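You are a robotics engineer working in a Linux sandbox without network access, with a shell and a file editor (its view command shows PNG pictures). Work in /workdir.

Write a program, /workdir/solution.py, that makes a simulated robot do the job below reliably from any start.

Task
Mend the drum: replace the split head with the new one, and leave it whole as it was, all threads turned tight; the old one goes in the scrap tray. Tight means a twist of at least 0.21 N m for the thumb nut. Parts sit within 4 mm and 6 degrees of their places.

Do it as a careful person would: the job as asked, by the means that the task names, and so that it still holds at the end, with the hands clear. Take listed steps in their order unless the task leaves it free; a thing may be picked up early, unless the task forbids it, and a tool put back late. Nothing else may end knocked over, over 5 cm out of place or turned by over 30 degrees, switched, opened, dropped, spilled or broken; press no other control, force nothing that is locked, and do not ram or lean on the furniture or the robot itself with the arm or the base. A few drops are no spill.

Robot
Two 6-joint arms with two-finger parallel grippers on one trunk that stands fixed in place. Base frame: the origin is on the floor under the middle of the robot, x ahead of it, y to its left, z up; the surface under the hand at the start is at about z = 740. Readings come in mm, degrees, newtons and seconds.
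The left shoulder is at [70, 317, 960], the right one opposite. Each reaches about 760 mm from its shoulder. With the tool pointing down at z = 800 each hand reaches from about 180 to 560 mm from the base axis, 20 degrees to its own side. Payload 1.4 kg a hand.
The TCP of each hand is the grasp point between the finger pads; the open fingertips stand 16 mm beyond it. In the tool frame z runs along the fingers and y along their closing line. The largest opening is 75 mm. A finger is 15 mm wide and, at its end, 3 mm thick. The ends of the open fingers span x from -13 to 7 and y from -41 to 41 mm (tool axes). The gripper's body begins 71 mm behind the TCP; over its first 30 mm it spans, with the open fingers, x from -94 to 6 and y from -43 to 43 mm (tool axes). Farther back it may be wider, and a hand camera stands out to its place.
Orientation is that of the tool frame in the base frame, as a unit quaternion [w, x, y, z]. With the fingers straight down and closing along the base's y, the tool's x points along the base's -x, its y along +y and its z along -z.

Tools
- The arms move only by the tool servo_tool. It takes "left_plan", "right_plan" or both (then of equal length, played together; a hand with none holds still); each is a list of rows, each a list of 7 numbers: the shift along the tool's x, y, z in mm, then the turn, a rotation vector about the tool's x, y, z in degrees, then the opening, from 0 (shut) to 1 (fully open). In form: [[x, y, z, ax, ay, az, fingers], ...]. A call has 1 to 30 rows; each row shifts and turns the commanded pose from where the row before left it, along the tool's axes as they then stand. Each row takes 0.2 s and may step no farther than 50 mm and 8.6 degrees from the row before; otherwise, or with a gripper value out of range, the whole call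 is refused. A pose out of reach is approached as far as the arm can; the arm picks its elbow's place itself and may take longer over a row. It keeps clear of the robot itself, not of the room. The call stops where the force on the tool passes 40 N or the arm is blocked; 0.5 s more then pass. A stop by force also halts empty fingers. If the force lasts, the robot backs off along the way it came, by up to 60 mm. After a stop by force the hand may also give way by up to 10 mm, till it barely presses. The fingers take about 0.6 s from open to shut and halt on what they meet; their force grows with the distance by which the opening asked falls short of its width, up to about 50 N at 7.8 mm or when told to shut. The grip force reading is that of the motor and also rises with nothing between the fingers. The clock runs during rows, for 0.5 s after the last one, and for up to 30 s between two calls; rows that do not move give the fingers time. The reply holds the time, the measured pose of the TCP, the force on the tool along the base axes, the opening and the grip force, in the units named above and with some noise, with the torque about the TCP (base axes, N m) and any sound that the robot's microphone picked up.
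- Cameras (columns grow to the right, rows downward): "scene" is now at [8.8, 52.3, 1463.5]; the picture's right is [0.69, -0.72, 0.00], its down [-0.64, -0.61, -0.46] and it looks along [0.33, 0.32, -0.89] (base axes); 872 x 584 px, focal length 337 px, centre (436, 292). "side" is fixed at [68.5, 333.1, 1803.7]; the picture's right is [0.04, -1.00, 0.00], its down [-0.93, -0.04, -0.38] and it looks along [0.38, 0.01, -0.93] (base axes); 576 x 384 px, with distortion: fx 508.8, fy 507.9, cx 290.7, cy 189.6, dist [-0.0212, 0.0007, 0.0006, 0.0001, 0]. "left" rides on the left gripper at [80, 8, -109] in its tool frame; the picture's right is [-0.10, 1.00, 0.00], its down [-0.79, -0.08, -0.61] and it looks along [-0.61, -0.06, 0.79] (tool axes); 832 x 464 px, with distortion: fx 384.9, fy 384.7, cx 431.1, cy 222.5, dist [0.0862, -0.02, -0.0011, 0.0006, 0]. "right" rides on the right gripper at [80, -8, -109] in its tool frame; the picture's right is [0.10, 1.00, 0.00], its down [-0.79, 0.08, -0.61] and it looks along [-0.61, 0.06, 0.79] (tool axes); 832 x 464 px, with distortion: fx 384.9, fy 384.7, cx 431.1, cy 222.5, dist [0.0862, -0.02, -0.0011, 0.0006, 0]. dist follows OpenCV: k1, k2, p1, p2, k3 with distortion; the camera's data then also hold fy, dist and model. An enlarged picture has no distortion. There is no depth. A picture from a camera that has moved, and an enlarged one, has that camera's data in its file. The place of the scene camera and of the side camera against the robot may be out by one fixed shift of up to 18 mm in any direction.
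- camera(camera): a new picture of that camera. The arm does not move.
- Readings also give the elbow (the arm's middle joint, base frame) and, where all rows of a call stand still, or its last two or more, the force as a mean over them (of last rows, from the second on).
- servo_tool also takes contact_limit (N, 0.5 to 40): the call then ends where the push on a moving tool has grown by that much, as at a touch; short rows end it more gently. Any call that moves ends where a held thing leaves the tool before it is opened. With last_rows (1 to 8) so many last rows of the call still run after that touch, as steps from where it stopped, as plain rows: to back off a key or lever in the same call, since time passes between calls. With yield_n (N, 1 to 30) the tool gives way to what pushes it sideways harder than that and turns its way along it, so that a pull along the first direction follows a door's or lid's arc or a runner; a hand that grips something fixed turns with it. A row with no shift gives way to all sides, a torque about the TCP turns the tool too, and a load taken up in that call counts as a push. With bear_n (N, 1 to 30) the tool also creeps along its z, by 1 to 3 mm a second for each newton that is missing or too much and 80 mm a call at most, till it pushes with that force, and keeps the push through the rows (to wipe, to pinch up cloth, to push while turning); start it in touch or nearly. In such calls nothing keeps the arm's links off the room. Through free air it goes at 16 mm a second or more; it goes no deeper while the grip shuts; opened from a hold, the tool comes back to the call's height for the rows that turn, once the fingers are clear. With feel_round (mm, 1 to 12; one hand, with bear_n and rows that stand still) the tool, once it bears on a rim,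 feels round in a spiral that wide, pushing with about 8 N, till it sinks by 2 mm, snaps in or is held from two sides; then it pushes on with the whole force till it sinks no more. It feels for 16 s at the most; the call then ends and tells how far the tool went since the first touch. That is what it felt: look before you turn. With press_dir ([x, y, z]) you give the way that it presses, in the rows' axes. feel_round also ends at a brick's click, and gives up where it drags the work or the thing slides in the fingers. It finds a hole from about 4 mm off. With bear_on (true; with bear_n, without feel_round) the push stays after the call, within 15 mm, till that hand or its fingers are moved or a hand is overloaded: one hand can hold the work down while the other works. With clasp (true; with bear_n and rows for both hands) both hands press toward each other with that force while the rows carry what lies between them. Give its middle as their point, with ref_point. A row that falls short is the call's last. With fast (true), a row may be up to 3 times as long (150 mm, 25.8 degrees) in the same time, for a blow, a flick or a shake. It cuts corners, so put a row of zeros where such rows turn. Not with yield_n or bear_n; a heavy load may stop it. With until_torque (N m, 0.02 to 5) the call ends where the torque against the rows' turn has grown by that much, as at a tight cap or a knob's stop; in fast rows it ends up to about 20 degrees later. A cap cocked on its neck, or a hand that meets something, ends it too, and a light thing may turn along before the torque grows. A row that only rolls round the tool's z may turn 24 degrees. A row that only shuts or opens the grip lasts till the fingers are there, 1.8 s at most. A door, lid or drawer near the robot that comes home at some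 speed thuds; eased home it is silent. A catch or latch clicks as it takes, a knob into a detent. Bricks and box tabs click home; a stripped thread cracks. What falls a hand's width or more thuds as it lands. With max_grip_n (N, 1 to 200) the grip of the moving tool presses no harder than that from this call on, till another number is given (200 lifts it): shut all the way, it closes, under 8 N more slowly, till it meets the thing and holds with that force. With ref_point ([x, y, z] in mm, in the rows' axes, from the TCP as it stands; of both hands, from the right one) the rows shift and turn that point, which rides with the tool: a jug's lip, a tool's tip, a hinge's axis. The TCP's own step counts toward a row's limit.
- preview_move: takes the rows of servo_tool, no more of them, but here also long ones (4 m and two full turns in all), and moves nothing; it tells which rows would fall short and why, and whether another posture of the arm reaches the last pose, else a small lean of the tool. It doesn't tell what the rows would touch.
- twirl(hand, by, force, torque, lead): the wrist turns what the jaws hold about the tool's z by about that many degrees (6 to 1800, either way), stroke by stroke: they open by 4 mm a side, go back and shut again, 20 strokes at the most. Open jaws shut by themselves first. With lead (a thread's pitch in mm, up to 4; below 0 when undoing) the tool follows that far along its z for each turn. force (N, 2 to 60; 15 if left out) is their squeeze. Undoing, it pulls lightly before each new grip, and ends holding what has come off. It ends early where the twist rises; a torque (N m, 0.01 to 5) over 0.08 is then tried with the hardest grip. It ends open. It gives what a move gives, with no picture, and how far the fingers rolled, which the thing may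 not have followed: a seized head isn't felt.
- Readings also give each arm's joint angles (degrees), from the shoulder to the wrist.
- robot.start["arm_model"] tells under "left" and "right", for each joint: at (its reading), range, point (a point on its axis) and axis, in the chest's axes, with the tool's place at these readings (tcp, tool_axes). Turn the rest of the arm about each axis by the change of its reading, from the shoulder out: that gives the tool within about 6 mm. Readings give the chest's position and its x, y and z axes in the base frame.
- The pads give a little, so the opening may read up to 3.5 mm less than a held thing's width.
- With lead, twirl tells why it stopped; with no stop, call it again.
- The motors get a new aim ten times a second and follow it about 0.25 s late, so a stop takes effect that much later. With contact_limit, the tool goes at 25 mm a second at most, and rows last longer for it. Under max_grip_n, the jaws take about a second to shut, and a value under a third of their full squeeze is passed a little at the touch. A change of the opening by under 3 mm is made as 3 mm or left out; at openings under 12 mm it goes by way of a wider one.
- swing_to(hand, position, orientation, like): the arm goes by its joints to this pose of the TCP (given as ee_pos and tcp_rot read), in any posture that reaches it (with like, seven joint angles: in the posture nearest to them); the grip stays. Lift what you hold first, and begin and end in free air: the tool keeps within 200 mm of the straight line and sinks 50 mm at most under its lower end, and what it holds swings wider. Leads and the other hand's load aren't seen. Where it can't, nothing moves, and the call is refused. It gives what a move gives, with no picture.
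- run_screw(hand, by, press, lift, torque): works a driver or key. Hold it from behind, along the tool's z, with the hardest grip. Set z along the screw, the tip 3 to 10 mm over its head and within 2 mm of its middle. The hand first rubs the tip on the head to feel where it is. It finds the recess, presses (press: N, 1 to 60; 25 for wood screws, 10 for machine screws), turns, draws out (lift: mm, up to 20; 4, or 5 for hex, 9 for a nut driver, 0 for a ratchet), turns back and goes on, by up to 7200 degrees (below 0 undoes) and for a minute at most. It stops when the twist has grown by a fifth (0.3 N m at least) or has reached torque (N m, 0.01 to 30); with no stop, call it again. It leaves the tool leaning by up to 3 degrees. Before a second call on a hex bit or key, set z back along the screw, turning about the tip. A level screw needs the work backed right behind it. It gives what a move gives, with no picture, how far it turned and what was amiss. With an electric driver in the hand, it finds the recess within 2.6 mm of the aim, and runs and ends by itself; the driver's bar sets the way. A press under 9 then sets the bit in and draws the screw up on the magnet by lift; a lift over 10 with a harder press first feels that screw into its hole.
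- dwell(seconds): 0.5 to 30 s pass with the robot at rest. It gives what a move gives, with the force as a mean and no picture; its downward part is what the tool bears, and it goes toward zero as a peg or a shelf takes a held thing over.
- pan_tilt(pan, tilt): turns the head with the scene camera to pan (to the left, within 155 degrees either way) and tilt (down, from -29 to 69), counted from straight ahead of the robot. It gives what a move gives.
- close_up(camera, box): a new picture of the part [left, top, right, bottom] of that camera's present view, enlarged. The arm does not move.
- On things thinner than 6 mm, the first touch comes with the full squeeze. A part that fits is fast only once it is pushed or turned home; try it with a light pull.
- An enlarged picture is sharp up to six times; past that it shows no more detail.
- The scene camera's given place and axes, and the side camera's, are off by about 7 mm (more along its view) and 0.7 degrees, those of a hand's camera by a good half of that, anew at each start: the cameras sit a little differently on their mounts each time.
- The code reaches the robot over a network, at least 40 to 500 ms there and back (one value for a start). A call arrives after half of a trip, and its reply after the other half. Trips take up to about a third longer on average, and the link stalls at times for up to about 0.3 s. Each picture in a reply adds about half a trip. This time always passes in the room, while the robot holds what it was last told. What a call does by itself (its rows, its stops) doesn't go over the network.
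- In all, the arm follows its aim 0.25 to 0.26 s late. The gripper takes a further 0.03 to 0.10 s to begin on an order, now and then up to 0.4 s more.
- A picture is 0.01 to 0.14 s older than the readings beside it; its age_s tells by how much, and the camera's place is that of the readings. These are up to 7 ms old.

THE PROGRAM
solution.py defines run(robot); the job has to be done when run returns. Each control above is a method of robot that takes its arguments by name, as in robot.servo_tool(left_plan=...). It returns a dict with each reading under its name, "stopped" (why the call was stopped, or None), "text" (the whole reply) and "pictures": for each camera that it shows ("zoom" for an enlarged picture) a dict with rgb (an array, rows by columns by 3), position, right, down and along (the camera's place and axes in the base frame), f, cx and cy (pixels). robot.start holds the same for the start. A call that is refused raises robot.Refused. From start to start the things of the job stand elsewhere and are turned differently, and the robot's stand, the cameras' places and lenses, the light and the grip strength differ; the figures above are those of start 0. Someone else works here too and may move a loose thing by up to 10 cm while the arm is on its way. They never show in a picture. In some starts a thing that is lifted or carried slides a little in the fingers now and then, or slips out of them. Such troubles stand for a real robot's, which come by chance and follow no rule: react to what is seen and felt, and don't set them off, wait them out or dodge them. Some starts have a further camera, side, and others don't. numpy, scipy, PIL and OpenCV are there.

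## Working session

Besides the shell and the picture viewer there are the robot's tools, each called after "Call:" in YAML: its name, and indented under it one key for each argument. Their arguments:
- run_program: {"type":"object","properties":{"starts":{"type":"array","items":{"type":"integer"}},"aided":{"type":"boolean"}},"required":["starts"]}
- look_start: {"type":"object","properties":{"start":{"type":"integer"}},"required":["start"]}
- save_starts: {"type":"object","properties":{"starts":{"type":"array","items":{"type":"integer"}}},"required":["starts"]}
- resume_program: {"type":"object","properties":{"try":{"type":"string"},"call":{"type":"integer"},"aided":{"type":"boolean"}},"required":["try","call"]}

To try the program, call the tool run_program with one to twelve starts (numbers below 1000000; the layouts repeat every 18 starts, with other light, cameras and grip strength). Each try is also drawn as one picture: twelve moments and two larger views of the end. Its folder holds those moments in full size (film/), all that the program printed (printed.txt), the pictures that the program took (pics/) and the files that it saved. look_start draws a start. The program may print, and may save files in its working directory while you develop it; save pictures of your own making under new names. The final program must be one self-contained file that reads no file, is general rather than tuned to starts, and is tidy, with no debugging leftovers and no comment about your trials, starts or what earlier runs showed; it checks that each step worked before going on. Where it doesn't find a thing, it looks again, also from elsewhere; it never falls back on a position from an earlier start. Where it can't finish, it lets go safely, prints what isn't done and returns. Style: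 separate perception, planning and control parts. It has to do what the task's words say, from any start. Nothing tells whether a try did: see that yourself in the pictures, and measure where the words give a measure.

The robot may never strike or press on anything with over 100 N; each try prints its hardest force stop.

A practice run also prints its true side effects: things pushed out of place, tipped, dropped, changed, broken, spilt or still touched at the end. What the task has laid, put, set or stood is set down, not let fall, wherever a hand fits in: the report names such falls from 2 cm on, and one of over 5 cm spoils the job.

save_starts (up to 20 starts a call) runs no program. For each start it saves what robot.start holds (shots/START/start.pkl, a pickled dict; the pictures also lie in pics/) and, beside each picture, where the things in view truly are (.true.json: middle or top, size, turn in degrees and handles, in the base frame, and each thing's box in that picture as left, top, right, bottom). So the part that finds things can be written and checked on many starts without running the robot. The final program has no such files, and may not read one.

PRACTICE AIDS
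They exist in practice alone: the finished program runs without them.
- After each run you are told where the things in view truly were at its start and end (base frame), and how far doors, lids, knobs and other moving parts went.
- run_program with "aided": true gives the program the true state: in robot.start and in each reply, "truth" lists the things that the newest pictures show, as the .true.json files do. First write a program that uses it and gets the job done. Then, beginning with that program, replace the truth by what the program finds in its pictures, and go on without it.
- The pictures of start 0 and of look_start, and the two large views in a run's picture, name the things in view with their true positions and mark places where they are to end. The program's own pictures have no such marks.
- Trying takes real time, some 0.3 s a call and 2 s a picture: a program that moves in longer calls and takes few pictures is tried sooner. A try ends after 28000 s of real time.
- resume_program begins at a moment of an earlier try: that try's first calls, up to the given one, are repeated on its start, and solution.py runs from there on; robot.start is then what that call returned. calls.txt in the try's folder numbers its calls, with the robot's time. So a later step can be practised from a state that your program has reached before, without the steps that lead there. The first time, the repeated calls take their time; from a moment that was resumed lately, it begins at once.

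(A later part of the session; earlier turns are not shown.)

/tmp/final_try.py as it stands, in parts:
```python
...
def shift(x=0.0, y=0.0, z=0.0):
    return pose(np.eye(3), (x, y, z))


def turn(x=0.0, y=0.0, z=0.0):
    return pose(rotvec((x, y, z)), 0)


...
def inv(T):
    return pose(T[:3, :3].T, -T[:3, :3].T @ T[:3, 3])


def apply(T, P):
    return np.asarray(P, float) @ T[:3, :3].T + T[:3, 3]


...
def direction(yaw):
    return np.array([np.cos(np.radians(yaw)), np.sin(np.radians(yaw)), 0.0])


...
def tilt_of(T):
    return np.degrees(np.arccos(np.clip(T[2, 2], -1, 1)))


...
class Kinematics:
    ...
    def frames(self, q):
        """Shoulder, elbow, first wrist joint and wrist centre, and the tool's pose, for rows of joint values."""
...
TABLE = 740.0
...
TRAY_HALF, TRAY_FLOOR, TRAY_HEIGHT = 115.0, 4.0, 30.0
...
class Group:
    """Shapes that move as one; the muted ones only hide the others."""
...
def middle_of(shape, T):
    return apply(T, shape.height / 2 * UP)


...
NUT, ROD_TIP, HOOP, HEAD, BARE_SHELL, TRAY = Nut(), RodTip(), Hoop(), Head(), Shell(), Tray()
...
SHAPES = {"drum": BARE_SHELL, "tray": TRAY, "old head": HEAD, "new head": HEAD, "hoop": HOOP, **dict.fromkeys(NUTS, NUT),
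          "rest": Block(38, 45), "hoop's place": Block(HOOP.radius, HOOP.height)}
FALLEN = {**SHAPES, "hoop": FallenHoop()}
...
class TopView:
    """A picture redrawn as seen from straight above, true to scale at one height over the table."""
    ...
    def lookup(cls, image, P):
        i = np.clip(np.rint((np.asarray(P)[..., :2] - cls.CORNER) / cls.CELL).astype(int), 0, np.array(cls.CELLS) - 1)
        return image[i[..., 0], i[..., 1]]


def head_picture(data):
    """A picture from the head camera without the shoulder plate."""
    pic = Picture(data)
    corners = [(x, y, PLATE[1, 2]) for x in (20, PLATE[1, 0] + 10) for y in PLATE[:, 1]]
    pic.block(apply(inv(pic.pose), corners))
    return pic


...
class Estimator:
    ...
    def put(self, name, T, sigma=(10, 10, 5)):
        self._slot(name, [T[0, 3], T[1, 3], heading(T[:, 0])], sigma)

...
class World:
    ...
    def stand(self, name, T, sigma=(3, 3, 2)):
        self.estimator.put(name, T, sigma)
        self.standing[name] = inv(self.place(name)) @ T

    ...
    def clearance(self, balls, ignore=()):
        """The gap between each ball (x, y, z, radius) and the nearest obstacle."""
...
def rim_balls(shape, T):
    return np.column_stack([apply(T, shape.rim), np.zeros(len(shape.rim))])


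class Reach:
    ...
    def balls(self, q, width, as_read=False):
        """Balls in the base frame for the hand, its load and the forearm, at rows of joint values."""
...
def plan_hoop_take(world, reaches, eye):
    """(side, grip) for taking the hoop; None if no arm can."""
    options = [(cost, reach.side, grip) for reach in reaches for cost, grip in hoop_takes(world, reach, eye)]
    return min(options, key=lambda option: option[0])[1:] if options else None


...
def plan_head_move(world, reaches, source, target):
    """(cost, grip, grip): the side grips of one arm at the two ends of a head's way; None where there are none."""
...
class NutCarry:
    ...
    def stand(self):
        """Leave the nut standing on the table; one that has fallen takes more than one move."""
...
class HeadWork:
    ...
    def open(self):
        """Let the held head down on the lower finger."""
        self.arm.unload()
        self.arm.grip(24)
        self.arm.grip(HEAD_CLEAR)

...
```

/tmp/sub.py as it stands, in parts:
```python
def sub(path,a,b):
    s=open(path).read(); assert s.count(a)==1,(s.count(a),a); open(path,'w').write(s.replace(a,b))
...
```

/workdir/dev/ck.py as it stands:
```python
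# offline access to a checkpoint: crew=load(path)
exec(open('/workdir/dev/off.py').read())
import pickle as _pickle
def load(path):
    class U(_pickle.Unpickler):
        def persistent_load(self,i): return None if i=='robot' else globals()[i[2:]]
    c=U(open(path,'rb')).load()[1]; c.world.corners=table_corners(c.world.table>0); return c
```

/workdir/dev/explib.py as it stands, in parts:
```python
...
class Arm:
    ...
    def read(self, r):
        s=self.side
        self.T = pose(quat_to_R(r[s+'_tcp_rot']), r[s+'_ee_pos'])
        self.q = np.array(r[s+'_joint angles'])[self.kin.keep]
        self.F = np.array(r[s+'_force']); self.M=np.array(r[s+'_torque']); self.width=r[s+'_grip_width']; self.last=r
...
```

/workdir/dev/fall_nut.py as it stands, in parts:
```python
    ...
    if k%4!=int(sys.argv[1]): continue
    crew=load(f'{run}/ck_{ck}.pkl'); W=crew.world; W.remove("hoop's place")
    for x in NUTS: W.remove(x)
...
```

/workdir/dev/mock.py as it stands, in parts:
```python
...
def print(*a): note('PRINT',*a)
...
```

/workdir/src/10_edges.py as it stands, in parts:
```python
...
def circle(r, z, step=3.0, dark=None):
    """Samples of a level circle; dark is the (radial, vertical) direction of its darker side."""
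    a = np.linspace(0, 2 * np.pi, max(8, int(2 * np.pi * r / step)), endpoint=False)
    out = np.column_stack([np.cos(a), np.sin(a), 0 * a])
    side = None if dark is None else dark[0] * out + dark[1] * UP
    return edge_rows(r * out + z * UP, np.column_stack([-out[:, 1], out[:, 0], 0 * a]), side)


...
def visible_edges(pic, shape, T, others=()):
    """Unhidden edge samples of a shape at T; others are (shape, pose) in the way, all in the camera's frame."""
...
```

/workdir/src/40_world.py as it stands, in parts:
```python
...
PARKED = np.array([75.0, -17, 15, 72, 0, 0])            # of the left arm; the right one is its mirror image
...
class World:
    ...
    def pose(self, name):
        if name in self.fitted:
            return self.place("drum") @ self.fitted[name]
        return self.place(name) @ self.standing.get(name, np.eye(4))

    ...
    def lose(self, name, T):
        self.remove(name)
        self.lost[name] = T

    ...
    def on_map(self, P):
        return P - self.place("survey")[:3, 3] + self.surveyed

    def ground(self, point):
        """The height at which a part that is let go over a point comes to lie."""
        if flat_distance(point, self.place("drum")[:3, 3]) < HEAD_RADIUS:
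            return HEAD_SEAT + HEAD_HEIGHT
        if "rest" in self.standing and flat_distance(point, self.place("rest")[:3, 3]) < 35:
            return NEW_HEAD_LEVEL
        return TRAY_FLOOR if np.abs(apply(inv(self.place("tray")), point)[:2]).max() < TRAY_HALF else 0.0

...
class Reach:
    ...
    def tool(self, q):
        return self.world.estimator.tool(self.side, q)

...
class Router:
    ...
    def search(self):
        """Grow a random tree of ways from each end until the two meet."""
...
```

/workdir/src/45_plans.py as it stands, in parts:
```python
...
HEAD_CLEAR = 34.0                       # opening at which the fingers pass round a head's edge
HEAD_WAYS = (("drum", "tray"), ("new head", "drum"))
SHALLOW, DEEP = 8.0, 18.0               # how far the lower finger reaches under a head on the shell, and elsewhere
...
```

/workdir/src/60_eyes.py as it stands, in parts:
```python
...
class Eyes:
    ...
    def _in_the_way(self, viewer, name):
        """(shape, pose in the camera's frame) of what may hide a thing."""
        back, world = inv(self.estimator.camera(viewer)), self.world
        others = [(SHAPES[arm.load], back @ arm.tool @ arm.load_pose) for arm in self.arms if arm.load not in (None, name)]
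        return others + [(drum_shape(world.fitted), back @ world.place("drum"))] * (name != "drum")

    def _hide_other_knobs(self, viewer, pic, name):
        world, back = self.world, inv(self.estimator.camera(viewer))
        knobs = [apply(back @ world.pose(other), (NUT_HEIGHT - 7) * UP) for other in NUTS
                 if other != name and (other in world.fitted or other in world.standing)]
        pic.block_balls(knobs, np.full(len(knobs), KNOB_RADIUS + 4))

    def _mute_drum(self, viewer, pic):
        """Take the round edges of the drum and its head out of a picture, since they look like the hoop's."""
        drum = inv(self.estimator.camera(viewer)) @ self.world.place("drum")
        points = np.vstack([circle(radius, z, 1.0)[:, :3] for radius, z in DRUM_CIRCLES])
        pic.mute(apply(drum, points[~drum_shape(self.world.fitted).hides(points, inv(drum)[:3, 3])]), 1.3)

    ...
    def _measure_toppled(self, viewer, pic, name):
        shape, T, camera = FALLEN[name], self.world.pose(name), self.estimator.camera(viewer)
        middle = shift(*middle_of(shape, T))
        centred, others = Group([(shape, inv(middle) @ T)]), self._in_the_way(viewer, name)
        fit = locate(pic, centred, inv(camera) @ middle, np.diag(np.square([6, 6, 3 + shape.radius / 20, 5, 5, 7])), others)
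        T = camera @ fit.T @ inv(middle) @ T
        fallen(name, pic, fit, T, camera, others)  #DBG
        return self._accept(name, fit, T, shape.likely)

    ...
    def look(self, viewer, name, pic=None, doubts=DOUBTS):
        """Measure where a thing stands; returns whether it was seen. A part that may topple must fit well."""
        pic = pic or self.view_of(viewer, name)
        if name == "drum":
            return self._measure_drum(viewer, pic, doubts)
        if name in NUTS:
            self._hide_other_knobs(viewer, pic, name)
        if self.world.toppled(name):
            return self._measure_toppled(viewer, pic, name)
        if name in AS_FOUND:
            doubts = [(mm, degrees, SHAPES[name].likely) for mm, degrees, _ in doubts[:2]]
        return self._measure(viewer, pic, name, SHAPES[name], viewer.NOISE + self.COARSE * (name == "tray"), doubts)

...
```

```bash
cd /workdir && sed -n 1,312p src/10_edges.py | grep -v '#DBG$' | sed -n 60,312p
```

```text
    def free(self, px, margin=3):
        ok = (px > margin).all(1) & (px[:, 0] < self.w - 1 - margin) & (px[:, 1] < self.h - 1 - margin)
        i = np.rint(px[ok]).astype(int)
        ok[ok] = self.blocked[i[:, 1], i[:, 0]] == 0
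        return ok

    @staticmethod
    def sample(image, px):
        px = px.astype(np.float32)
        return cv2.remap(image, px[..., 0], px[..., 1], cv2.INTER_LINEAR, borderMode=cv2.BORDER_REPLICATE)

    def edge_profile(self, px, normal, signed, reach):
        """Edge strength at whole-pixel steps along each normal; signed edges must brighten along it."""
        steps = np.arange(-reach - 1, reach + 2)
        line = px[:, None] + steps[None, :, None] * normal[:, None]
        side = 1.5 * normal[:, None, ::-1] * [1, -1]
        tone = sum(self.sample(self.tone, line + k * side) for k in (-1, 0, 1)) / 3
        g = (tone[:, 2:] - tone[:, :-2]) / 2
        if self.known is not None:
            g[self.sample(self.known, line[:, 1:-1]) > 0] = 0
        return np.where(signed[:, None], np.maximum(g.mean(-1), 0), np.sqrt((g * g).mean(-1)))

    def edge_maps(self, cell):
        """Coarse maps of edge strength, one for each of 16 directions, tolerant to shifts of one cell."""
        if cell not in self._maps:
            grey = cv2.GaussianBlur(self.tone.mean(-1), (0, 0), 0.7)
            gx, gy = cv2.Sobel(grey, cv2.CV_32F, 1, 0) / 8, cv2.Sobel(grey, cv2.CV_32F, 0, 1) / 8
            size = np.hypot(gx, gy) + 1e-6
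            strength = size / (size + 0.04) * (self.blocked == 0) * (size > 0.012)
            angle = np.arctan2(gy, gx) * np.float32(8 / np.pi)
            maps = []
            for k in range(16):
                m = strength * np.maximum(1.3 - np.abs(wrap(angle - k, 16)), 0).clip(0, 1)
                m = cv2.dilate(m.astype(np.float32), np.ones((cell | 1, cell | 1), np.uint8))
                maps.append(cv2.GaussianBlur(m, (0, 0), cell / 2)[::cell, ::cell])
            self._maps[cell] = np.array(maps)
        return self._maps[cell]


def edge_rows(P, tangent, dark=None):
    """Edge samples as rows: point, tangent, direction of the darker side (zero if unknown)."""
    out = np.zeros((len(P), 9))
    out[:, :3], out[:, 3:6] = P, tangent
    if dark is not None:
        out[:, 6:9] = dark
    return out


def moved_rows(T, rows):
    R = T[:3, :3].T
    return np.hstack([apply(T, rows[:, :3]), rows[:, 3:6] @ R, rows[:, 6:9] @ R])


def circle(r, z, step=3.0, dark=None):
    """Samples of a level circle; dark is the (radial, vertical) direction of its darker side."""
    a = np.linspace(0, 2 * np.pi, max(8, int(2 * np.pi * r / step)), endpoint=False)
    out = np.column_stack([np.cos(a), np.sin(a), 0 * a])
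    side = None if dark is None else dark[0] * out + dark[1] * UP
    return edge_rows(r * out + z * UP, np.column_stack([-out[:, 1], out[:, 0], 0 * a]), side)


def polyline(points, step=2.0, dark=None):
    points, rows = np.array(points, float), []
    for a, b in zip(points[:-1], points[1:]):
        n = max(1, int(np.linalg.norm(b - a) / step))
        rows.append(edge_rows(a + ((np.arange(n) + 0.5) / n)[:, None] * (b - a), unit(b - a), dark))
    return np.vstack(rows)


def outline(profile, eye, step=2.0, dark=0, ends=(True, True)):
    """Silhouette of a convex turned body, given as (radius, height) from the bottom up; dark=1: darker inside."""
    profile = np.array(profile, float)
    d = np.diff(profile, axis=0)
    normals = np.vstack([[0, -1], np.column_stack([d[:, 1], -d[:, 0]]), [0, 1]])
    rows = [np.zeros((0, 9))]
    for i, (r, z) in enumerate(profile):
        if (i > 0 or ends[0]) and (i < len(profile) - 1 or ends[1]):
            c = circle(r, z, step)
            away = c[:, :2] @ eye[:2] / r - r
            facing = [n[0] * away + n[1] * (eye[2] - z) > 0 for n in normals[i:i + 2]]
            rows.append(c[facing[0] != facing[1]])
    for (r0, z0), (r1, z1), n in zip(profile[:-1], profile[1:], normals[1:-1]):
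        cos = (r0 - n[1] * (eye[2] - z0) / n[0]) / max(np.hypot(*eye[:2]), 1e-6)
        if abs(cos) < 1:
            for way in (-1, 1):
                u = direction(heading(eye) + way * np.degrees(np.arccos(cos)))
                rows.append(polyline([r0 * u + z0 * UP, r1 * u + z1 * UP], step))
    rows = np.vstack(rows)
    rows[:, 6:9] = dark * (profile[:, 1].mean() * UP - rows[:, :3]) / 10
    return rows


def behind_cylinder(P, eye, r, z0, z1, hollow=False):
    d = eye - P
    a = np.maximum((d[:, :2] ** 2).sum(1), 1e-9)
    b = (P[:, :2] * d[:, :2]).sum(1) / a
    disc = b * b - ((P[:, :2] ** 2).sum(1) - r * r) / a
    root = np.sqrt(np.maximum(disc, 0))
    t0, t1 = -b - root, -b + root
    dz = np.where(np.abs(d[:, 2]) < 1e-6, 1e-6, d[:, 2])
    s0, s1 = (z0 - P[:, 2]) / dz, (z1 - P[:, 2]) / dz
    s0, s1 = np.maximum(np.minimum(s0, s1), 0), np.minimum(np.maximum(s0, s1), 1)
    if hollow:
        return (disc > 0) & (((t0 > s0) & (t0 < s1)) | ((t1 > s0) & (t1 < s1)))
    return (disc > 0) & (np.maximum(t0, s0) < np.minimum(t1, s1))


def behind_box(P, eye, lo, hi):
    d = np.where(np.abs(eye - P) < 1e-6, 1e-6, eye - P)
    s0, s1 = (lo - P) / d, (hi - P) / d
    return np.maximum(np.minimum(s0, s1).max(1), 0) < np.minimum(np.maximum(s0, s1).min(1), 1)


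def visible_edges(pic, shape, T, others=()):
    """Unhidden edge samples of a shape at T; others are (shape, pose) in the way, all in the camera's frame."""
    eye = inv(T)[:3, 3]
    rows = shape.edges(eye)
    P = apply(T, rows[:, :3])
    rows = rows[pic.free(pic.project(P)) & (P[:, 2] > 25)]
    rows = rows[~shape.hides(rows[:, :3], eye)]
    for other, at in others:
        rows = rows[~other.hides(apply(inv(at) @ T, rows[:, :3]), inv(at)[:3, 3])]
    P = apply(T, rows[:, :3])
    px = pic.project(P)
    tangent = pic.project(P + 0.1 * rows[:, 3:6] @ T[:3, :3].T) - px
    normal = tangent[:, ::-1] * [1, -1] / np.maximum(np.linalg.norm(tangent, axis=1, keepdims=True), 1e-9)
    toward_dark = ((pic.project(P + 0.1 * rows[:, 6:9] @ T[:3, :3].T) - px) * normal).sum(1)
    normal[toward_dark > 0] *= -1
    return rows, px, normal, rows[:, 6:9].any(1)


def match_edges(pic, px, normal, signed, reach):
    """For each sample the offset of the likeliest edge along its normal, and a weight from 0 to 1."""
    g = pic.edge_profile(px, normal, signed, reach + 1)
    left, mid, right = g[:, :-2], g[:, 1:-1], g[:, 2:]
    steps = np.arange(-reach, reach + 1)
    strength = np.where((mid >= left) & (mid > right) & (mid > 0.012), mid / (mid + 0.04), 0)
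    best = np.argmax(strength * np.exp(-(steps / (0.9 * reach)) ** 2), axis=1)
    i = np.arange(len(px))
    a, b, c = left[i, best], mid[i, best], right[i, best]
    return steps[best] + np.clip(0.5 * (a - c) / np.minimum(a - 2 * b + c, -1e-9), -0.5, 0.5), strength[i, best]


def edge_jacobian(pic, T, points, px, normal):
    P = apply(T, points)
    grad = np.column_stack([((pic.project(P + 0.05 * axis) - px) * normal).sum(1) / 0.05 for axis in T[:3, :3].T])
    return np.hstack([grad, np.cross(points, grad) * np.pi / 180])


class Fit:
    """A fitted pose with its information matrix and how well its edge samples were matched."""

    def __init__(self, T, info=None, hits=(), surprise=0.0):
        self.T, self.surprise = T, surprise
        self.info = np.zeros((6, 6)) if info is None else info
        self.count, self.found = len(hits), float(np.sum(hits))
        self.support = self.found / max(self.count, 1)
        self.merit = self.found / (self.count + 15) * np.exp(-surprise / 400)
        self.evidence = (self.found - 0.2 * self.count) * np.exp(-surprise / 400)

    def holds(self, least):
        """Whether enough of the shape's edges were found, and near enough to where they were expected."""
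        return self.support > least and self.found > 12 and self.surprise < 40


def refine(pic, shape, T, prior, prior_info, reaches, others=()):
    """Robust Gauss-Newton fit of a pose to the picture's edges, held by a prior."""
    for reach in reaches:
        rows, px, normal, signed = visible_edges(pic, shape, T, others)
        if len(rows) < 8:
            return Fit(T)
        offset, strength = match_edges(pic, px, normal, signed, reach)
        J = edge_jacobian(pic, T, rows[:, :3], px, normal)
        x, off = np.zeros(6), untwist(inv(prior) @ T)
        scale = max(0.8, reach / 4)
        for widen in (2.0, 1.4, 1.0, 1.0):
            w = strength / (1 + ((offset - J @ x) / (scale * widen)) ** 2) ** 2 / (1.5 * scale) ** 2
            info = J.T @ (J * w[:, None])
            x = np.linalg.solve(info + prior_info, J.T @ (w * offset) - prior_info @ off)
        T = T @ twist(x)
    hits = strength * np.exp(-((offset - J @ x) / 1.5) ** 2)
    return Fit(T, info, hits, (off + x) @ prior_info @ (off + x))


def best_shifts(pic, shape, T, radius, cell, others):
    """(score, samples, pose) for the two shifts of the shape's picture, within radius pixels, that match best."""
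    rows, px, normal, signed = visible_edges(pic, shape, T, others)
    if len(rows) < 8:
        return []
    n = int(radius / cell) + 1
    maps = np.pad(pic.edge_maps(cell), ((0, 0), (n + 1, n + 1), (n + 1, n + 1)))
    way = np.rint(np.arctan2(normal[:, 1], normal[:, 0]) * 8 / np.pi).astype(int) % 16
    score = np.zeros((2 * n + 1, 2 * n + 1), np.float32)
    for (u, v), k, one_way in zip(np.rint(px / cell).astype(int) + 1, way, signed):
        window = np.s_[v:v + 2 * n + 1, u:u + 2 * n + 1]
        score += maps[k][window] if one_way else 0.6 * np.maximum(maps[k][window], maps[k - 8][window])
    peaks = np.argwhere(score >= cv2.dilate(score, np.ones((5, 5), np.uint8)))
    peaks = peaks[np.argsort(-score[peaks[:, 0], peaks[:, 1]])[:2]]
    middle, distance = px.mean(0), np.linalg.norm(apply(T, rows[:, :3].mean(0)))
    out = []
    for v, u in peaks:
        a, b = (unit(r) for r in pic.rays([middle, middle + cell * np.array([u - n, v - n])]))
        out.append((score[v, u], len(rows), shift(*(distance * (b - a))) @ T))
    return out


def locate(pic, shape, guess, cov, others=()):
    """The pose of a shape in the camera's frame, searched as widely as the guess's covariance asks for."""
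    prior_info = np.linalg.inv(cov)
    rows, px, normal, _ = visible_edges(pic, shape, guess, others)
    if len(rows) < 8:
        return Fit(guess)
    J = edge_jacobian(pic, guess, rows[:, :3], px, normal)
    spread = np.sqrt(np.percentile(((J @ cov) * J).sum(1), 90))
    fits = [refine(pic, shape, guess, guess, prior_info, reaches, others) for reaches in ((10, 7, 5, 3, 3), (4, 3, 3))]
    if spread > 3:
        rng = np.random.default_rng(0)
        draws = rng.multivariate_normal(np.zeros(6), cov, int(np.clip(spread, 6, 30)))
        cell = int(np.clip(spread / 3, 2, 5))
        starts = []
        for x in [np.zeros(6), *draws]:
            starts += best_shifts(pic, shape, guess @ twist(x), min(3 * spread, 150), cell, others)
        starts.sort(key=lambda start: -start[0] / (start[1] + 15))
        reaches = (12, 9, 6, 4, 3, 3) if cell > 3 else (6, 4, 3, 3)
        fits += [refine(pic, shape, T, guess, prior_info, reaches, others) for _, _, T in starts[:6]]
    best = max(fits, key=lambda fit: fit.evidence)
    if cov[5, 5] > 20:
        moved, most = guess @ shift(*(inv(guess) @ best.T)[:2, 3]), min(np.sqrt(cov[5, 5]) // 2, 8)
        fits += [refine(pic, shape, moved @ turn(z=5 * k), guess, prior_info, (10, 7, 5, 3), others)
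                 for k in np.arange(-most, most + 1)]
        best = max(fits, key=lambda fit: fit.evidence)
    return refine(pic, shape, best.T, guess, prior_info, (4, 3, 3), others)


def locate_held(pic, shape, guess, sigma, others=()):
    """Like locate, for a thing that has mostly stayed as it was but may have slid or turned by much more,
    except in the ways with a sigma under 1, in which it is held."""
    best, sigma = None, np.array(sigma)
    for scale in (0.35, 1.0, 3.0):
        fit = locate(pic, shape, guess, np.diag(np.square(sigma * np.where(sigma < 1, min(scale, 1), scale))), others)
        if best is None or fit.evidence > best.evidence + 0.25 * abs(best.evidence):
            best = fit
        if scale >= 1 and best.support > 0.4:
            break
    return best


def best_spin(pic, shape, fit, sigma, others=()):
    """The best of a fit and of those that start from it with a turn about the shape's axis, which only small parts show."""
    starts = [fit.T @ turn(z=spin) for spin in np.arange(-10, 11, 2.5)]
    fits = [refine(pic, shape, T, T, np.diag(1 / np.square(sigma)), (6, 4, 3, 3), others) for T in starts]
    return max([fit, *fits], key=lambda fit: fit.evidence)
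```

```bash
cd /workdir && sed -n 1,60p src/10_edges.py | grep -n "def block_balls" ; sed -n '/def block_balls/,/def free/p' src/10_edges.py | head -30; sed -n '/def bulk/,/def /p' src/40_world.py | head -30; sed -n '/^class SceneCamera/,$p' src/50_arm.py | head -60; cat > dev/r266.py <<'E'
exec(open('/workdir/dev/ck.py').read())
import json
def seen(*a): pass
def data(n):
    f=glob.glob(f'/workdir/runs/040_start266/pics/{n:03d}_*.json')[0]; d=json.load(open(f)); d['rgb']=cv2.imread(f[:-4]+'png')[...,::-1]; return d
crew=load('/workdir/runs/041_start266/ck_5.pkl'); W=crew.world
for a in crew.arms.values(): a.__class__.q=property(lambda s: PARKED*[1 if s.name=='left' else -1,1,1,1,1,1])
last=middle_of(HOOP,W.pose('hoop')); print('last',last); W.lose('hoop',W.pose('hoop'))
seq=iter([603,604]); out=[]
def picture(box=None):
    p=head_picture(data(next(seq))); crew.scene.given=p.pose; return p
crew.scene.picture=picture; crew.scene.face=lambda c:None
def fallen(name,pic,fit,T,camera,others):
    print('sup %.2f n %d sur %.0f'%(fit.support,fit.count,fit.surprise),middle_of(HOOP,T),tilt_of(T), 'edge', cv2.pointPolygonTest(W.corners, W.on_map(middle_of(HOOP,T))[:2].tolist(), True))
    img=np.ascontiguousarray(pic.rgb[...,::-1]).copy(); img[pic.blocked>0]//=2
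    for p in visible_edges(pic,FALLEN[name],inv(camera)@T,others)[1]: cv2.circle(img,tuple(np.rint(p*16).astype(int)),20,(0,0,255),-1,cv2.LINE_AA,4)
    out.append(img)
print(crew.eyes.search(crew.scene,'hoop',np.r_[last[:2],TABLE+15],130))
cv2.imwrite('/tmp/r266.png',np.hstack(out))
E
OMP_NUM_THREADS=1 python3 dev/r266.py
```

```text
42:    def block_balls(self, centres, radii):
    def block_balls(self, centres, radii):
        for centre, radius in zip(centres, radii):
            if centre[2] > 2 * radius:
                u, v = np.rint(self.project(centre))
                cv2.circle(self.blocked, (int(u), int(v)), int(self.f[0] * radius / centre[2]), 1, -1)

    def mute(self, points, radius):
        """Take out the edges within a radius of some camera-frame points, since they belong to a known thing."""
        self.known = np.zeros((self.h, self.w), np.uint8)
        for (u, v), depth in zip(np.rint(self.project(points)), points[:, 2]):
            cv2.circle(self.known, (int(u), int(v)), int(self.f[0] * radius / depth + 1), 1, -1)
        self.blocked |= self.known

    def box_round(self, centre, radius):
        """The part of the picture to enlarge for a ball in the camera's frame."""
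        half = np.clip(self.f[0] * radius / max(centre[2], 1), self.h / 11, self.h / 2 - 1)
        u, v = np.clip(self.project(centre), half, [self.w - half, self.h - half])
        return [int(u - half), int(v - half), int(u + half), int(v + half)]

    def free(self, px, margin=3):
    def bulk(self, q):
        """(centres, radii) of balls that fill the whole arm, for what it hides from the scene camera."""
        T, points = self.tool(q), self.kin.frames(q)[0]
        hand = self.HAND[:, :3] @ np.swapaxes(T[..., :3, :3], -1, -2) + T[..., None, :3, 3]
        links = [np.linspace(a, b, n, axis=-2) for a, b, n in zip(points[:-1], points[1:], (6, 7, 3))]
        return np.concatenate([hand, *links], -2), np.r_[self.HAND[:, 3], np.full(16, 44)]

    def hidden_share(self, poses, points, eye):
class SceneCamera:
    """The camera on the robot's head."""

    name = "scene"
    NOISE = np.array([0.3, 0.3, 0.6, 0.1, 0.1, 0.08])

    def __init__(self, robot):
        self.robot, self.lens = robot, Picture(robot.start["pictures"]["scene"])
        self.first = self.angles = np.array(robot.start["head pan, tilt"], float)
        self.given = self.lens.pose

    def turn_to(self, pan, tilt):
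        self.robot.pan_tilt(pan=float(pan), tilt=float(tilt))
        self.angles = np.array([pan, tilt])
        self.given = turn(z=pan - self.first[0]) @ self.lens.pose @ turn(x=self.first[1] - tilt)

    def face(self, point):
        tilt = min(np.degrees(np.arctan2(self.given[2, 3] - point[2], np.hypot(*point[:2]) - 50)), 68)
        if np.hypot(*((self.angles - (heading(point), tilt)) * (np.cos(np.radians(tilt)), 1))) > 10:
            self.turn_to(heading(point), tilt)

    def picture(self, box=None):
        if box is None:
            pic = head_picture(self.robot.camera(camera=self.name)["pictures"][self.name])
        else:
            pic = head_picture(self.robot.close_up(camera=self.name, box=box)["pictures"]["zoom"])
        self.given = pic.pose
        return pic


class Arm:
    """Moves a hand to true poses: it undoes the estimated errors and leads each joint by its friction."""

    FRICTION = np.array([0.25, 0.8, 0.7, 0.45, 0.35, 0.4])
    FULL_WIDTH = 75.0
    NOISE = np.array([0.12, 0.12, 0.12, 0.05, 0.05, 0.05])

    def __init__(self, robot, name, world):
        self.robot, self.name, self.estimator = robot, name, world.estimator
        self.kin = Kinematics(robot.start, name)
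        self.estimator.add_arm(name, self.kin)
        self.reach = Reach(world, name, self.kin)
        self.q = None
        self._read(robot.start)
        self.command, self.aim, self.way = self.q.copy(), self.q.copy(), np.zeros(6)
        self.friction, self.sag = self.FRICTION.copy(), np.zeros(6)
        self.opening = self.width
        self.lens = Picture(robot.start["pictures"][name])
        self.given_mounts = [inv(self.kin.forward(self.q)) @ self.lens.pose]
        self.mount = self.given_mounts[0]
        self.load = self.load_pose = None               # name of the held part, and its pose in the tool's frame

    def _read(self, reply):
        prefix = self.name + "_"
        R = Rotation.from_quat(np.roll(reply[prefix + "tcp_rot"], -1)).as_matrix()
        q = self.kin.inverse(pose(R, reply[prefix + "ee_pos"]))
        if self.q is not None:
            self.estimator.arm_moved(self.name, q - self.q)
        self.q, self.width, self.angles = q, reply[prefix + "grip_width"], reply[prefix + "joint angles"]
        self.torque = np.array(reply[prefix + "torque"])
last [ 322.4 -556.7  752. ]
sup 0.45 n 545 sur 0 [ 492.1 -657.2  801.6] 24.480309805020024 edge -12.676616317851906
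sup 0.36 n 543 sur 0 [ 493.5 -659.3  799.5] 24.433293181579007 edge -15.15187851265291
True
```

View /tmp/r266.png

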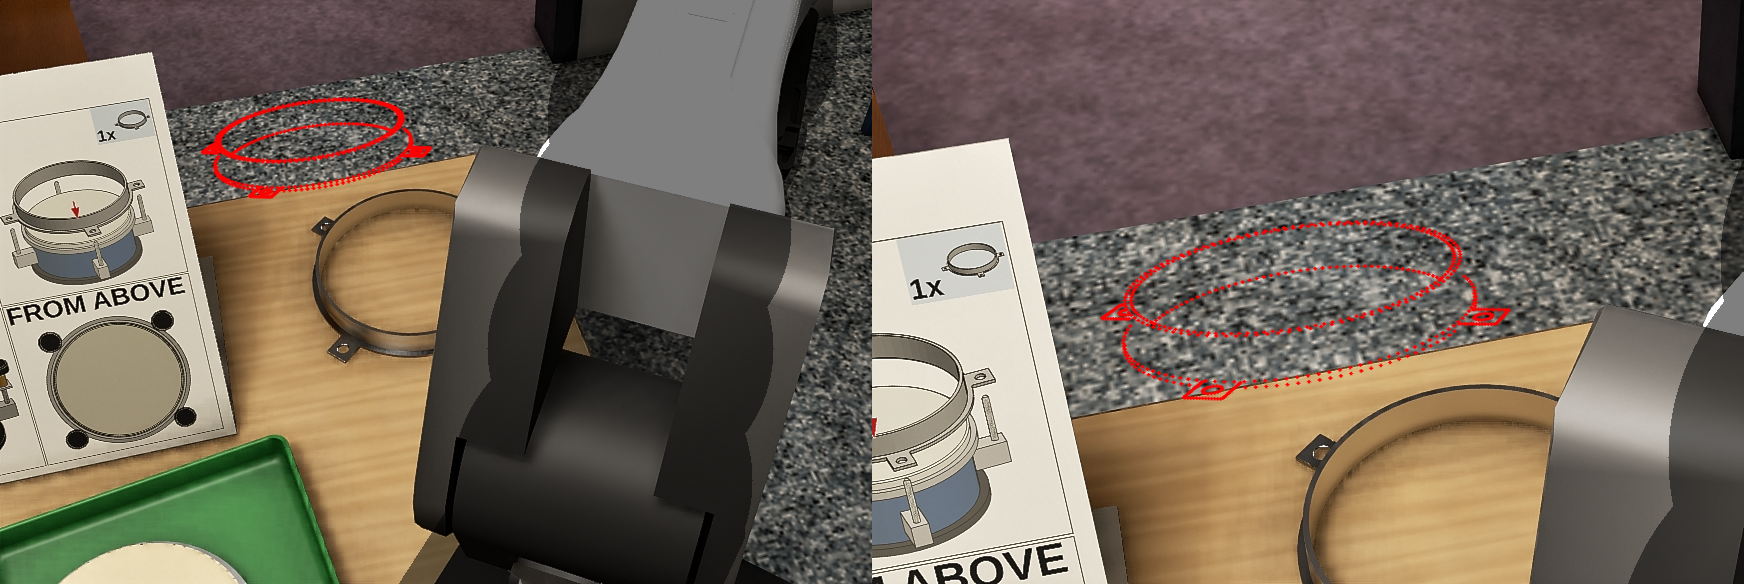

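```bash
cd /workdir && sed -n 1,42p src/10_edges.py; sed -n 20,62p src/25_scene.py; sed -n '/def hidden_share/,/def /p' src/40_world.py | head -14; grep -n "on_map\|\.corners\|surveyed" src/*.py; cat /tmp/sub.py; cat dev/mc_any.py | head -30
```

```text
# ======================================================================================
# Perception: fitting the edges of known shapes to a picture
# ======================================================================================

class Picture:
    """One camera picture with its lens, prepared for edge searches."""

    def __init__(self, data):
        self.rgb = np.asarray(data["rgb"])
        self.h, self.w = self.rgb.shape[:2]
        self.f = np.array([data["f"], data.get("fy", data["f"])], float)
        self.c = np.array([data["cx"], data["cy"]], float) - 0.5
        self.dist = np.array(data.get("dist", np.zeros(5)), float)
        self.pose = pose(ortho(np.column_stack([data["right"], data["down"], data["along"]])), data["position"])
        self.tone = cv2.GaussianBlur(np.log(self.rgb.astype(np.float32) + 40), (0, 0), 0.8)
        self.blocked = np.zeros((self.h, self.w), np.uint8)
        self.known, self._maps = None, {}

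    def project(self, P):
        z = np.maximum(P[..., 2], 1.0)
        x, y = np.clip(P[..., 0] / z, -9, 9), np.clip(P[..., 1] / z, -9, 9)
        k1, k2, p1, p2 = self.dist[:4]
        r2 = np.minimum(x * x + y * y, 2.0)
        k = 1 + k1 * r2 + k2 * r2 * r2
        u = x * k + 2 * p1 * x * y + p2 * (r2 + 2 * x * x)
        v = y * k + 2 * p2 * x * y + p1 * (r2 + 2 * y * y)
        return np.stack([u, v], -1) * self.f + self.c

    def rays(self, px):
        K = np.array([[self.f[0], 0, self.c[0]], [0, self.f[1], self.c[1]], [0, 0, 1]])
        xy = cv2.undistortPoints(np.asarray(px, float).reshape(-1, 1, 2), K, self.dist)[:, 0]
        return np.column_stack([xy, np.ones(len(xy))])

    def block(self, points, grow=4):
        """Exclude the convex hull of camera-frame points from all searches."""
        hull = cv2.convexHull(np.rint(self.project(points)).astype(np.int32))
        cv2.fillConvexPoly(self.blocked, hull, 1)
        cv2.polylines(self.blocked, [hull], True, 1, 2 * int(grow * self.f[0] / 385) + 1)

    def block_balls(self, centres, radii):
        self.blue = cv2.medianBlur(rgb[..., 2] - rgb[..., 0], 3)
        self.green = rgb[..., 1] - np.maximum(rgb[..., 0], rgb[..., 2])

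    @classmethod
    def ring(cls, image, inner, outer):
        """Mean of an image over a ring round each cell."""
        n = int(outer / cls.CELL)
        r = cls.CELL * np.hypot(*np.mgrid[-n:n + 1, -n:n + 1])
        kernel = ((r >= inner) & (r <= outer)).astype(np.float32)
        return cv2.filter2D(image.astype(np.float32), -1, kernel / kernel.sum(), borderType=cv2.BORDER_CONSTANT)

    @classmethod
    def beside(cls, image, offset):
        return np.roll(image, tuple(-np.rint(offset[:2] / cls.CELL).astype(int)), (0, 1))

    @classmethod
    def peaks(cls, score, least, count=3):
        score = cv2.GaussianBlur(score.astype(np.float32), (0, 0), 0.7)
        top = np.argwhere((score >= cv2.dilate(score, np.ones((21, 21), np.uint8))) & (score > least))
        return [tuple(i) for i in top[np.argsort(-score[top[:, 0], top[:, 1]])[:count]]]

    @classmethod
    def distance(cls, point):
        return np.linalg.norm(cls.GRID - point[:2], axis=-1)

    @classmethod
    def within(cls, corners):
        cells = np.rint((corners - cls.CORNER)[:, ::-1] / cls.CELL).astype(np.int32)
        return cv2.fillConvexPoly(np.zeros(cls.CELLS, np.uint8), cells, 1) > 0

    @classmethod
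    def lookup(cls, image, P):
        i = np.clip(np.rint((np.asarray(P)[..., :2] - cls.CORNER) / cls.CELL).astype(int), 0, np.array(cls.CELLS) - 1)
        return image[i[..., 0], i[..., 1]]


def head_picture(data):
    """A picture from the head camera without the shoulder plate."""
    pic = Picture(data)
    corners = [(x, y, PLATE[1, 2]) for x in (20, PLATE[1, 0] + 10) for y in PLATE[:, 1]]
    pic.block(apply(inv(pic.pose), corners))
    return pic

    def hidden_share(self, poses, points, eye):
        """For each tool pose, the share of some points that the arm hides from an eye."""
        centres, radii = self.bulk(self.joints(np.asarray(poses)))
        rays = (eye - points) / np.linalg.norm(eye - points, axis=-1, keepdims=True)
        beside = np.linalg.norm(np.cross(centres[..., None, :] - points, rays), axis=-1)
        return (beside < radii[:, None]).any(-2).mean(-1)

    def room(self, q, width, ignore=(), margin=3.0):
src/40_world.py:29:        self.corners = self.surveyed = None                 # where the table's corners and the drum are in those views
src/40_world.py:97:    def on_map(self, P):
src/40_world.py:98:        return P - self.place("survey")[:3, 3] + self.surveyed
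src/40_world.py:118:        point = self.on_map(middle)
src/40_world.py:119:        return (cv2.pointPolygonTest(self.corners, point[:2].tolist(), True) > -25 and TopView.lookup(self.leaflet, point) > 0
src/40_world.py:158:            gap = np.minimum(gap, prism(TopView.lookup(self.leaflet, self.on_map(P)), TABLE + LEAFLET_HEIGHT) - 15)
src/45_plans.py:176:    edge = TopView.lookup(world.table, world.on_map(places)) - radius
src/65_crew.py:88:        world.corners, world.surveyed = table_corners(table), drum[:3, 3]
def sub(path,a,b):
    s=open(path).read(); assert s.count(a)==1,(s.count(a),a); open(path,'w').write(s.replace(a,b))
def cut(path,a,b,new):
    s=open(path).read(); i=s.index(a); j=s.index(b,i); open(path,'w').write(s[:i]+new+s[j:])
import sys,copy
src=open('/workdir/dev/mock.py').read(); exec(src[:src.index('for LAYOUT in')])
rng=np.random.default_rng(0)
def best(W,reaches,name,leans,rolls,width,height):
    nut=W.pose(name); out=-999
    for reach in reaches:
        poses=np.array([shift(*apply(nut,height*UP))@tool_turn(a,l,r)@shift(*-PINCH) for a in range(0,360,15) for l in leans for r in rolls])
        way=np.array([shift(z=z)@poses for z in (30,0)])
        out=max(out,np.minimum(reach.ease(way,width,[name]),reach.room(reach.joints(way),width,[name,'table'])-4).min(0).max())
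    return round(out)
for LAYOUT in [int(a) for a in sys.argv[2:]]:
    robot=Mock(); job=Job(robot)
    while job.steps[0][0]!='put the thumb nuts back': job.persist(job.steps.pop(0)[1])
    for trial in range(int(sys.argv[1])):
        j=copy.deepcopy(job,{id(START):START}); W=j.world; i=int(rng.integers(4)); name=NUTS[i]; p0=W.pose(name)[:3,3]; W.remove(name)
        while True:
            p=p0+rng.uniform(30,100)*direction(rng.uniform(0,360)); tilt=[180,72,180][trial%3]
            T=rested(NUT,upright(*p,rng.uniform(0,360))@turn(y=tilt)@shift(z=-18),TABLE)
            gap=W.clearance(rim_balls(NUT,T),['table']).min()
            if gap>5 and TopView.lookup(W.table,W.on_map(p))>20: break
        W.lay(name,T); R=j.crew.reaches; h=BARREL_GRIP if tilt>120 else KNOB_FOOT-3; w=30 if tilt>120 else 46
        b=best(W,R,name,range(-9,46,6),(0,),55,h)
        if b<=0:
            sys.stdout.write(f"{LAYOUT} {tilt} {p[:2].round()} gap {gap:.0f}: {b} lean60 {best(W,R,name,range(-21,64,6),(0,),55,h)} narrow {best(W,R,name,range(-9,46,6),(0,),w,h)} roll {best(W,R,name,range(-9,46,6),(0,-30,30,-60,60,-90,90),55,h)} both {best(W,R,name,range(-9,46,6),(0,-30,30,-60,60,-90,90),w,h)} r45 {best(W,R,name,range(-9,58,6),(0,-25,25,-50,50),w,h)}\n"); sys.stdout.flush()
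    sys.stdout.write(f"done {LAYOUT}\n")
```

```bash
cd /workdir && python3 - <<'E'
exec(open('/tmp/sub.py').read())
sub('src/40_world.py','''    def ground(self, point):''','''    def inside_table(self, P):
        """How far points lie within the table's rectangle."""
        sides = self.corners[1:3] - self.corners[:2]
        lengths = np.linalg.norm(sides, axis=1)
        return (lengths / 2 - np.abs((self.on_map(P)[..., :2] - self.corners.mean(0)) @ sides.T / lengths)).min(-1)

    def ground(self, point):''')
sub('src/40_world.py','''        point = self.on_map(middle)
        return (cv2.pointPolygonTest(self.corners, point[:2].tolist(), True) > -25 and TopView.lookup(self.leaflet, point) > 0
''','''        return (self.inside_table(middle) > -25 and TopView.lookup(self.leaflet, self.on_map(middle)) > 0
''')
sub('src/60_eyes.py','''    def _mute_drum(self, viewer, pic):''','''    def _hide_floor(self, viewer, pic):
        """Leave out all that shows beyond the table, since a speckled floor matches any shape."""
        camera, px = self.estimator.camera(viewer), np.mgrid[2:pic.w:4, 2:pic.h:4].T
        rays = pic.rays(px) @ camera[:3, :3].T
        points = camera[:3, 3] + rays * (TABLE - camera[2, 3]) / np.minimum(rays[:, 2:], -0.01)
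        beyond = self.world.inside_table(points).reshape(px.shape[:2]) < 0
        pic.blocked |= cv2.resize(beyond.astype(np.uint8), (pic.w, pic.h))

    def _mute_drum(self, viewer, pic):''')
sub('src/60_eyes.py','''            self._hide_other_knobs(viewer, pic, name)
            camera, others''','''            self._hide_other_knobs(viewer, pic, name)
            self._hide_floor(viewer, pic)
            camera, others''')
sub('src/60_eyes.py','''        centred, others = Group([(shape, inv(middle) @ T)]), self._in_the_way(viewer, name)
''','''        centred, others = Group([(shape, inv(middle) @ T)]), self._in_the_way(viewer, name)
        self._hide_floor(viewer, pic)
''')
E
sed -i 's/seq=iter(\[603,604\])/seq=iter([603,603])/' dev/r266.py; OMP_NUM_THREADS=1 python3 dev/r266.py; python3 - <<'E'
exec(open('/workdir/dev/ck.py').read())
crew=load('/workdir/runs/041_start266/ck_5.pkl'); a=crew.arms['right']; q=PARKED*[-1,1,1,1,1,1]
print(a.kin.base, np.array(a.kin.frames(q)[0]), a.reach.tool(q)[:3,3], crew.eye)
E
```

```text
last [ 322.4 -556.7  752. ]
sup 0.45 n 517 sur 1 [ 354.3 -605.8  757.8] 0.6386303877822181 edge 100.70519007208348
sup 0.45 n 522 sur 0 [ 356.3 -608.2  754.3] 0.3336551044654212 edge 100.47418478218236
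True
[  59.8 -300.1  960.1] [[  65.  -319.4  960.1]
 [  45.  -244.9 1212.6]
 [ 107.8 -479.3 1281. ]
 [ 114.4 -503.8 1211.5]] [ 117.  -533.1 1041.9] [  46.4  -22.2 1473.6]
```

View /tmp/r266.png

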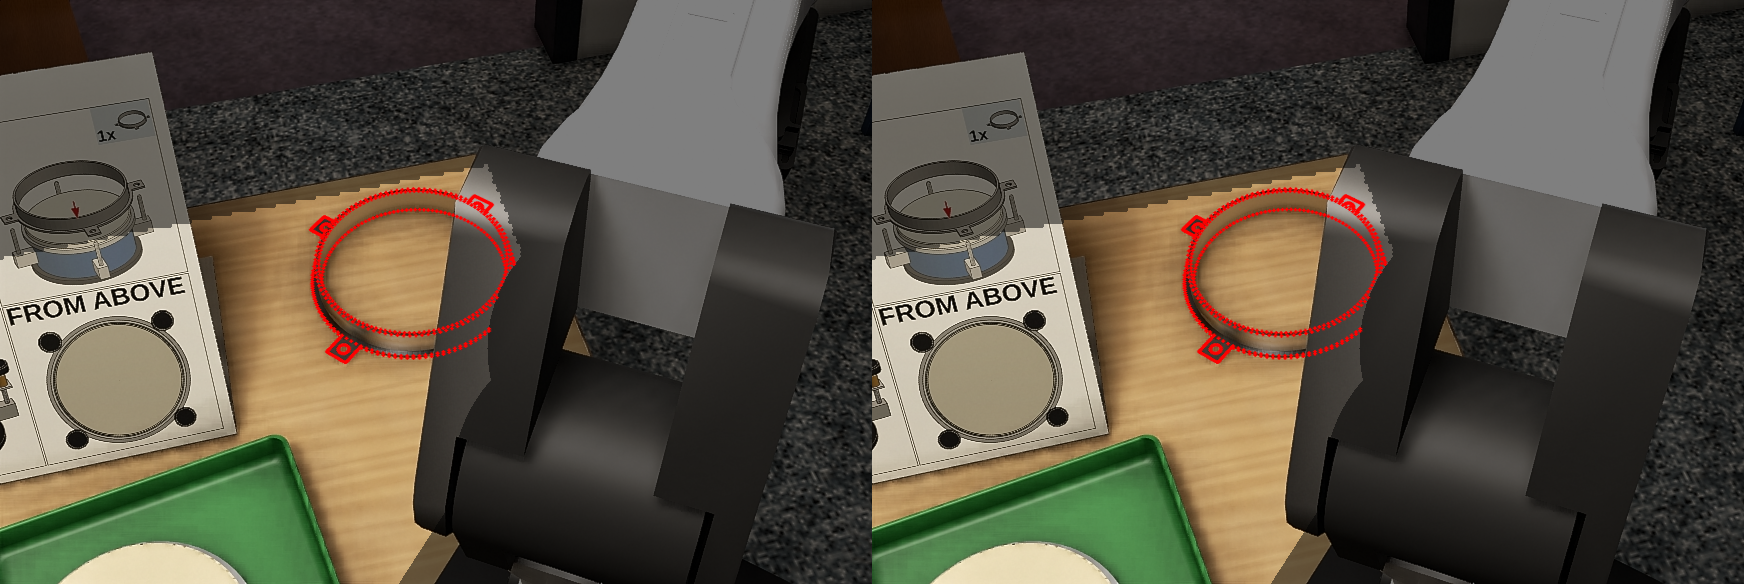

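```bash
cd /workdir && export OMP_NUM_THREADS=1 OPENBLAS_NUM_THREADS=1; cat > dev/mc_moved.py <<'E'
exec(open('/workdir/dev/ck.py').read())
rng=np.random.default_rng(1)
def fix(c):
    W=c.world; W.just_found=set(); W.missed=[]; return W
for run in sorted(glob.glob('/workdir/runs/03[89]_*'))[int(sys.argv[1])::2]:
    out=[]
    for ck,name in ((5,'hoop'),(4,'new head'),(3,'tray')):
        if not os.path.exists(f'{run}/ck_{ck}.pkl'): continue
        bad=[];n=0
        for trial in range(8 if name=='hoop' else 5):
            c=load(f'{run}/ck_{ck}.pkl'); W=fix(c); T0=W.pose(name)
            for k in range(200):
                d=rng.uniform(40,100)*direction(rng.uniform(0,360)); T=shift(*d)@T0@turn(z=rng.uniform(-20,20))
                if name=='tray':
                    pts=apply(T,np.array([(x,y,10) for x in np.linspace(-1,1,9)*TRAY_HALF for y in np.linspace(-1,1,9)*TRAY_HALF])); balls=np.c_[pts,0*pts[:,0]]
                else: balls=rim_balls(SHAPES[name],T)
                if W.clearance(balls,['table',name]).min()>8 and W.inside_table(balls[:,:3]).min()>0: break
            else: continue
            n+=1
            if name=='tray': W.estimator.put('tray',T)
            else: W.stand(name,T)
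            ok=plan_hoop_take(W,c.reaches,c.eye) if name=='hoop' else plan_head_move(W,c.reaches,*(('new head','drum') if name=='new head' else ('drum','tray')))[2]
            if not ok: bad.append((T[:2,3].round().astype(int).tolist(),d[:2].round().astype(int).tolist()))
        out.append(f'{name} {len(bad)}/{n} {bad[:2] if bad else ""}')
    print(run[-3:],int(run[-3:])%18,' | '.join(out),flush=True)
E
(timeout 560 python3 dev/mc_moved.py 0 > /tmp/a.txt 2>&1 & timeout 560 python3 dev/mc_moved.py 1 > /tmp/b.txt 2>&1; wait); sort -n /tmp/a.txt /tmp/b.txt | cut -c1-220
```

```text
240 6 hoop 0/8  | new head 0/5  | tray 0/5 
241 7 
242 8 hoop 1/8 [([716, 343], [52, -4])] | new head 0/5  | tray 0/5 
243 9 hoop 3/8 [([751, 321], [67, -22]), ([729, 393], [45, 50])] | new head 0/5  | tray 0/5 
244 10 hoop 0/8  | new head 0/5  | tray 0/5 
245 11 hoop 2/8 [([729, 304], [40, -64]), ([741, 364], [52, -4])] | new head 0/5  | tray 0/5 
246 12 hoop 5/8 [([760, 284], [74, -26]), ([763, 343], [78, 34])] | new head 0/5  | tray 0/5 
247 13 hoop 0/8  | new head 0/5  | tray 1/5 [([136, -297], [-94, -9])]
248 14 hoop 6/8 [([733, 286], [41, -71]), ([747, 338], [54, -19])] | new head 0/5  | tray 0/5 
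249 15 hoop 6/8 [([761, 366], [85, 29]), ([754, 297], [79, -41])] | new head 0/5  | tray 0/5 
250 16 hoop 0/8  | new head 0/5  | tray 0/5 
251 17 hoop 0/8  | new head 0/5  | tray 0/5 
252 0 hoop 0/8  | new head 0/5  | tray 0/5 
253 1 hoop 3/8 [([718, 334], [66, 2]), ([698, 374], [46, 42])] | new head 0/5  | tray 0/5 
254 2 hoop 0/8  | new head 0/5  | tray 0/5 
255 3 hoop 0/8  | new head 0/5  | tray 0/5 
256 4 hoop 0/8  | new head 0/5  | tray 0/5 
257 5 hoop 0/8  | new head 0/5  | tray 0/5 
258 6 hoop 0/8  | new head 0/5  | tray 0/5 
259 7 hoop 0/8  | new head 1/5 [([716, 67], [-36, -48])] | tray 0/5 
260 8 hoop 2/8 [([746, 307], [84, -24]), ([706, 300], [45, -31])] | new head 0/5  | tray 0/5 
261 9 hoop 4/8 [([730, 424], [39, 66]), ([734, 426], [43, 68])] | new head 0/5  | tray 0/5 
262 10 hoop 0/8  | new head 0/5  | tray 0/5 
263 11 hoop 0/8  | new head 0/5  | tray 0/5 
```

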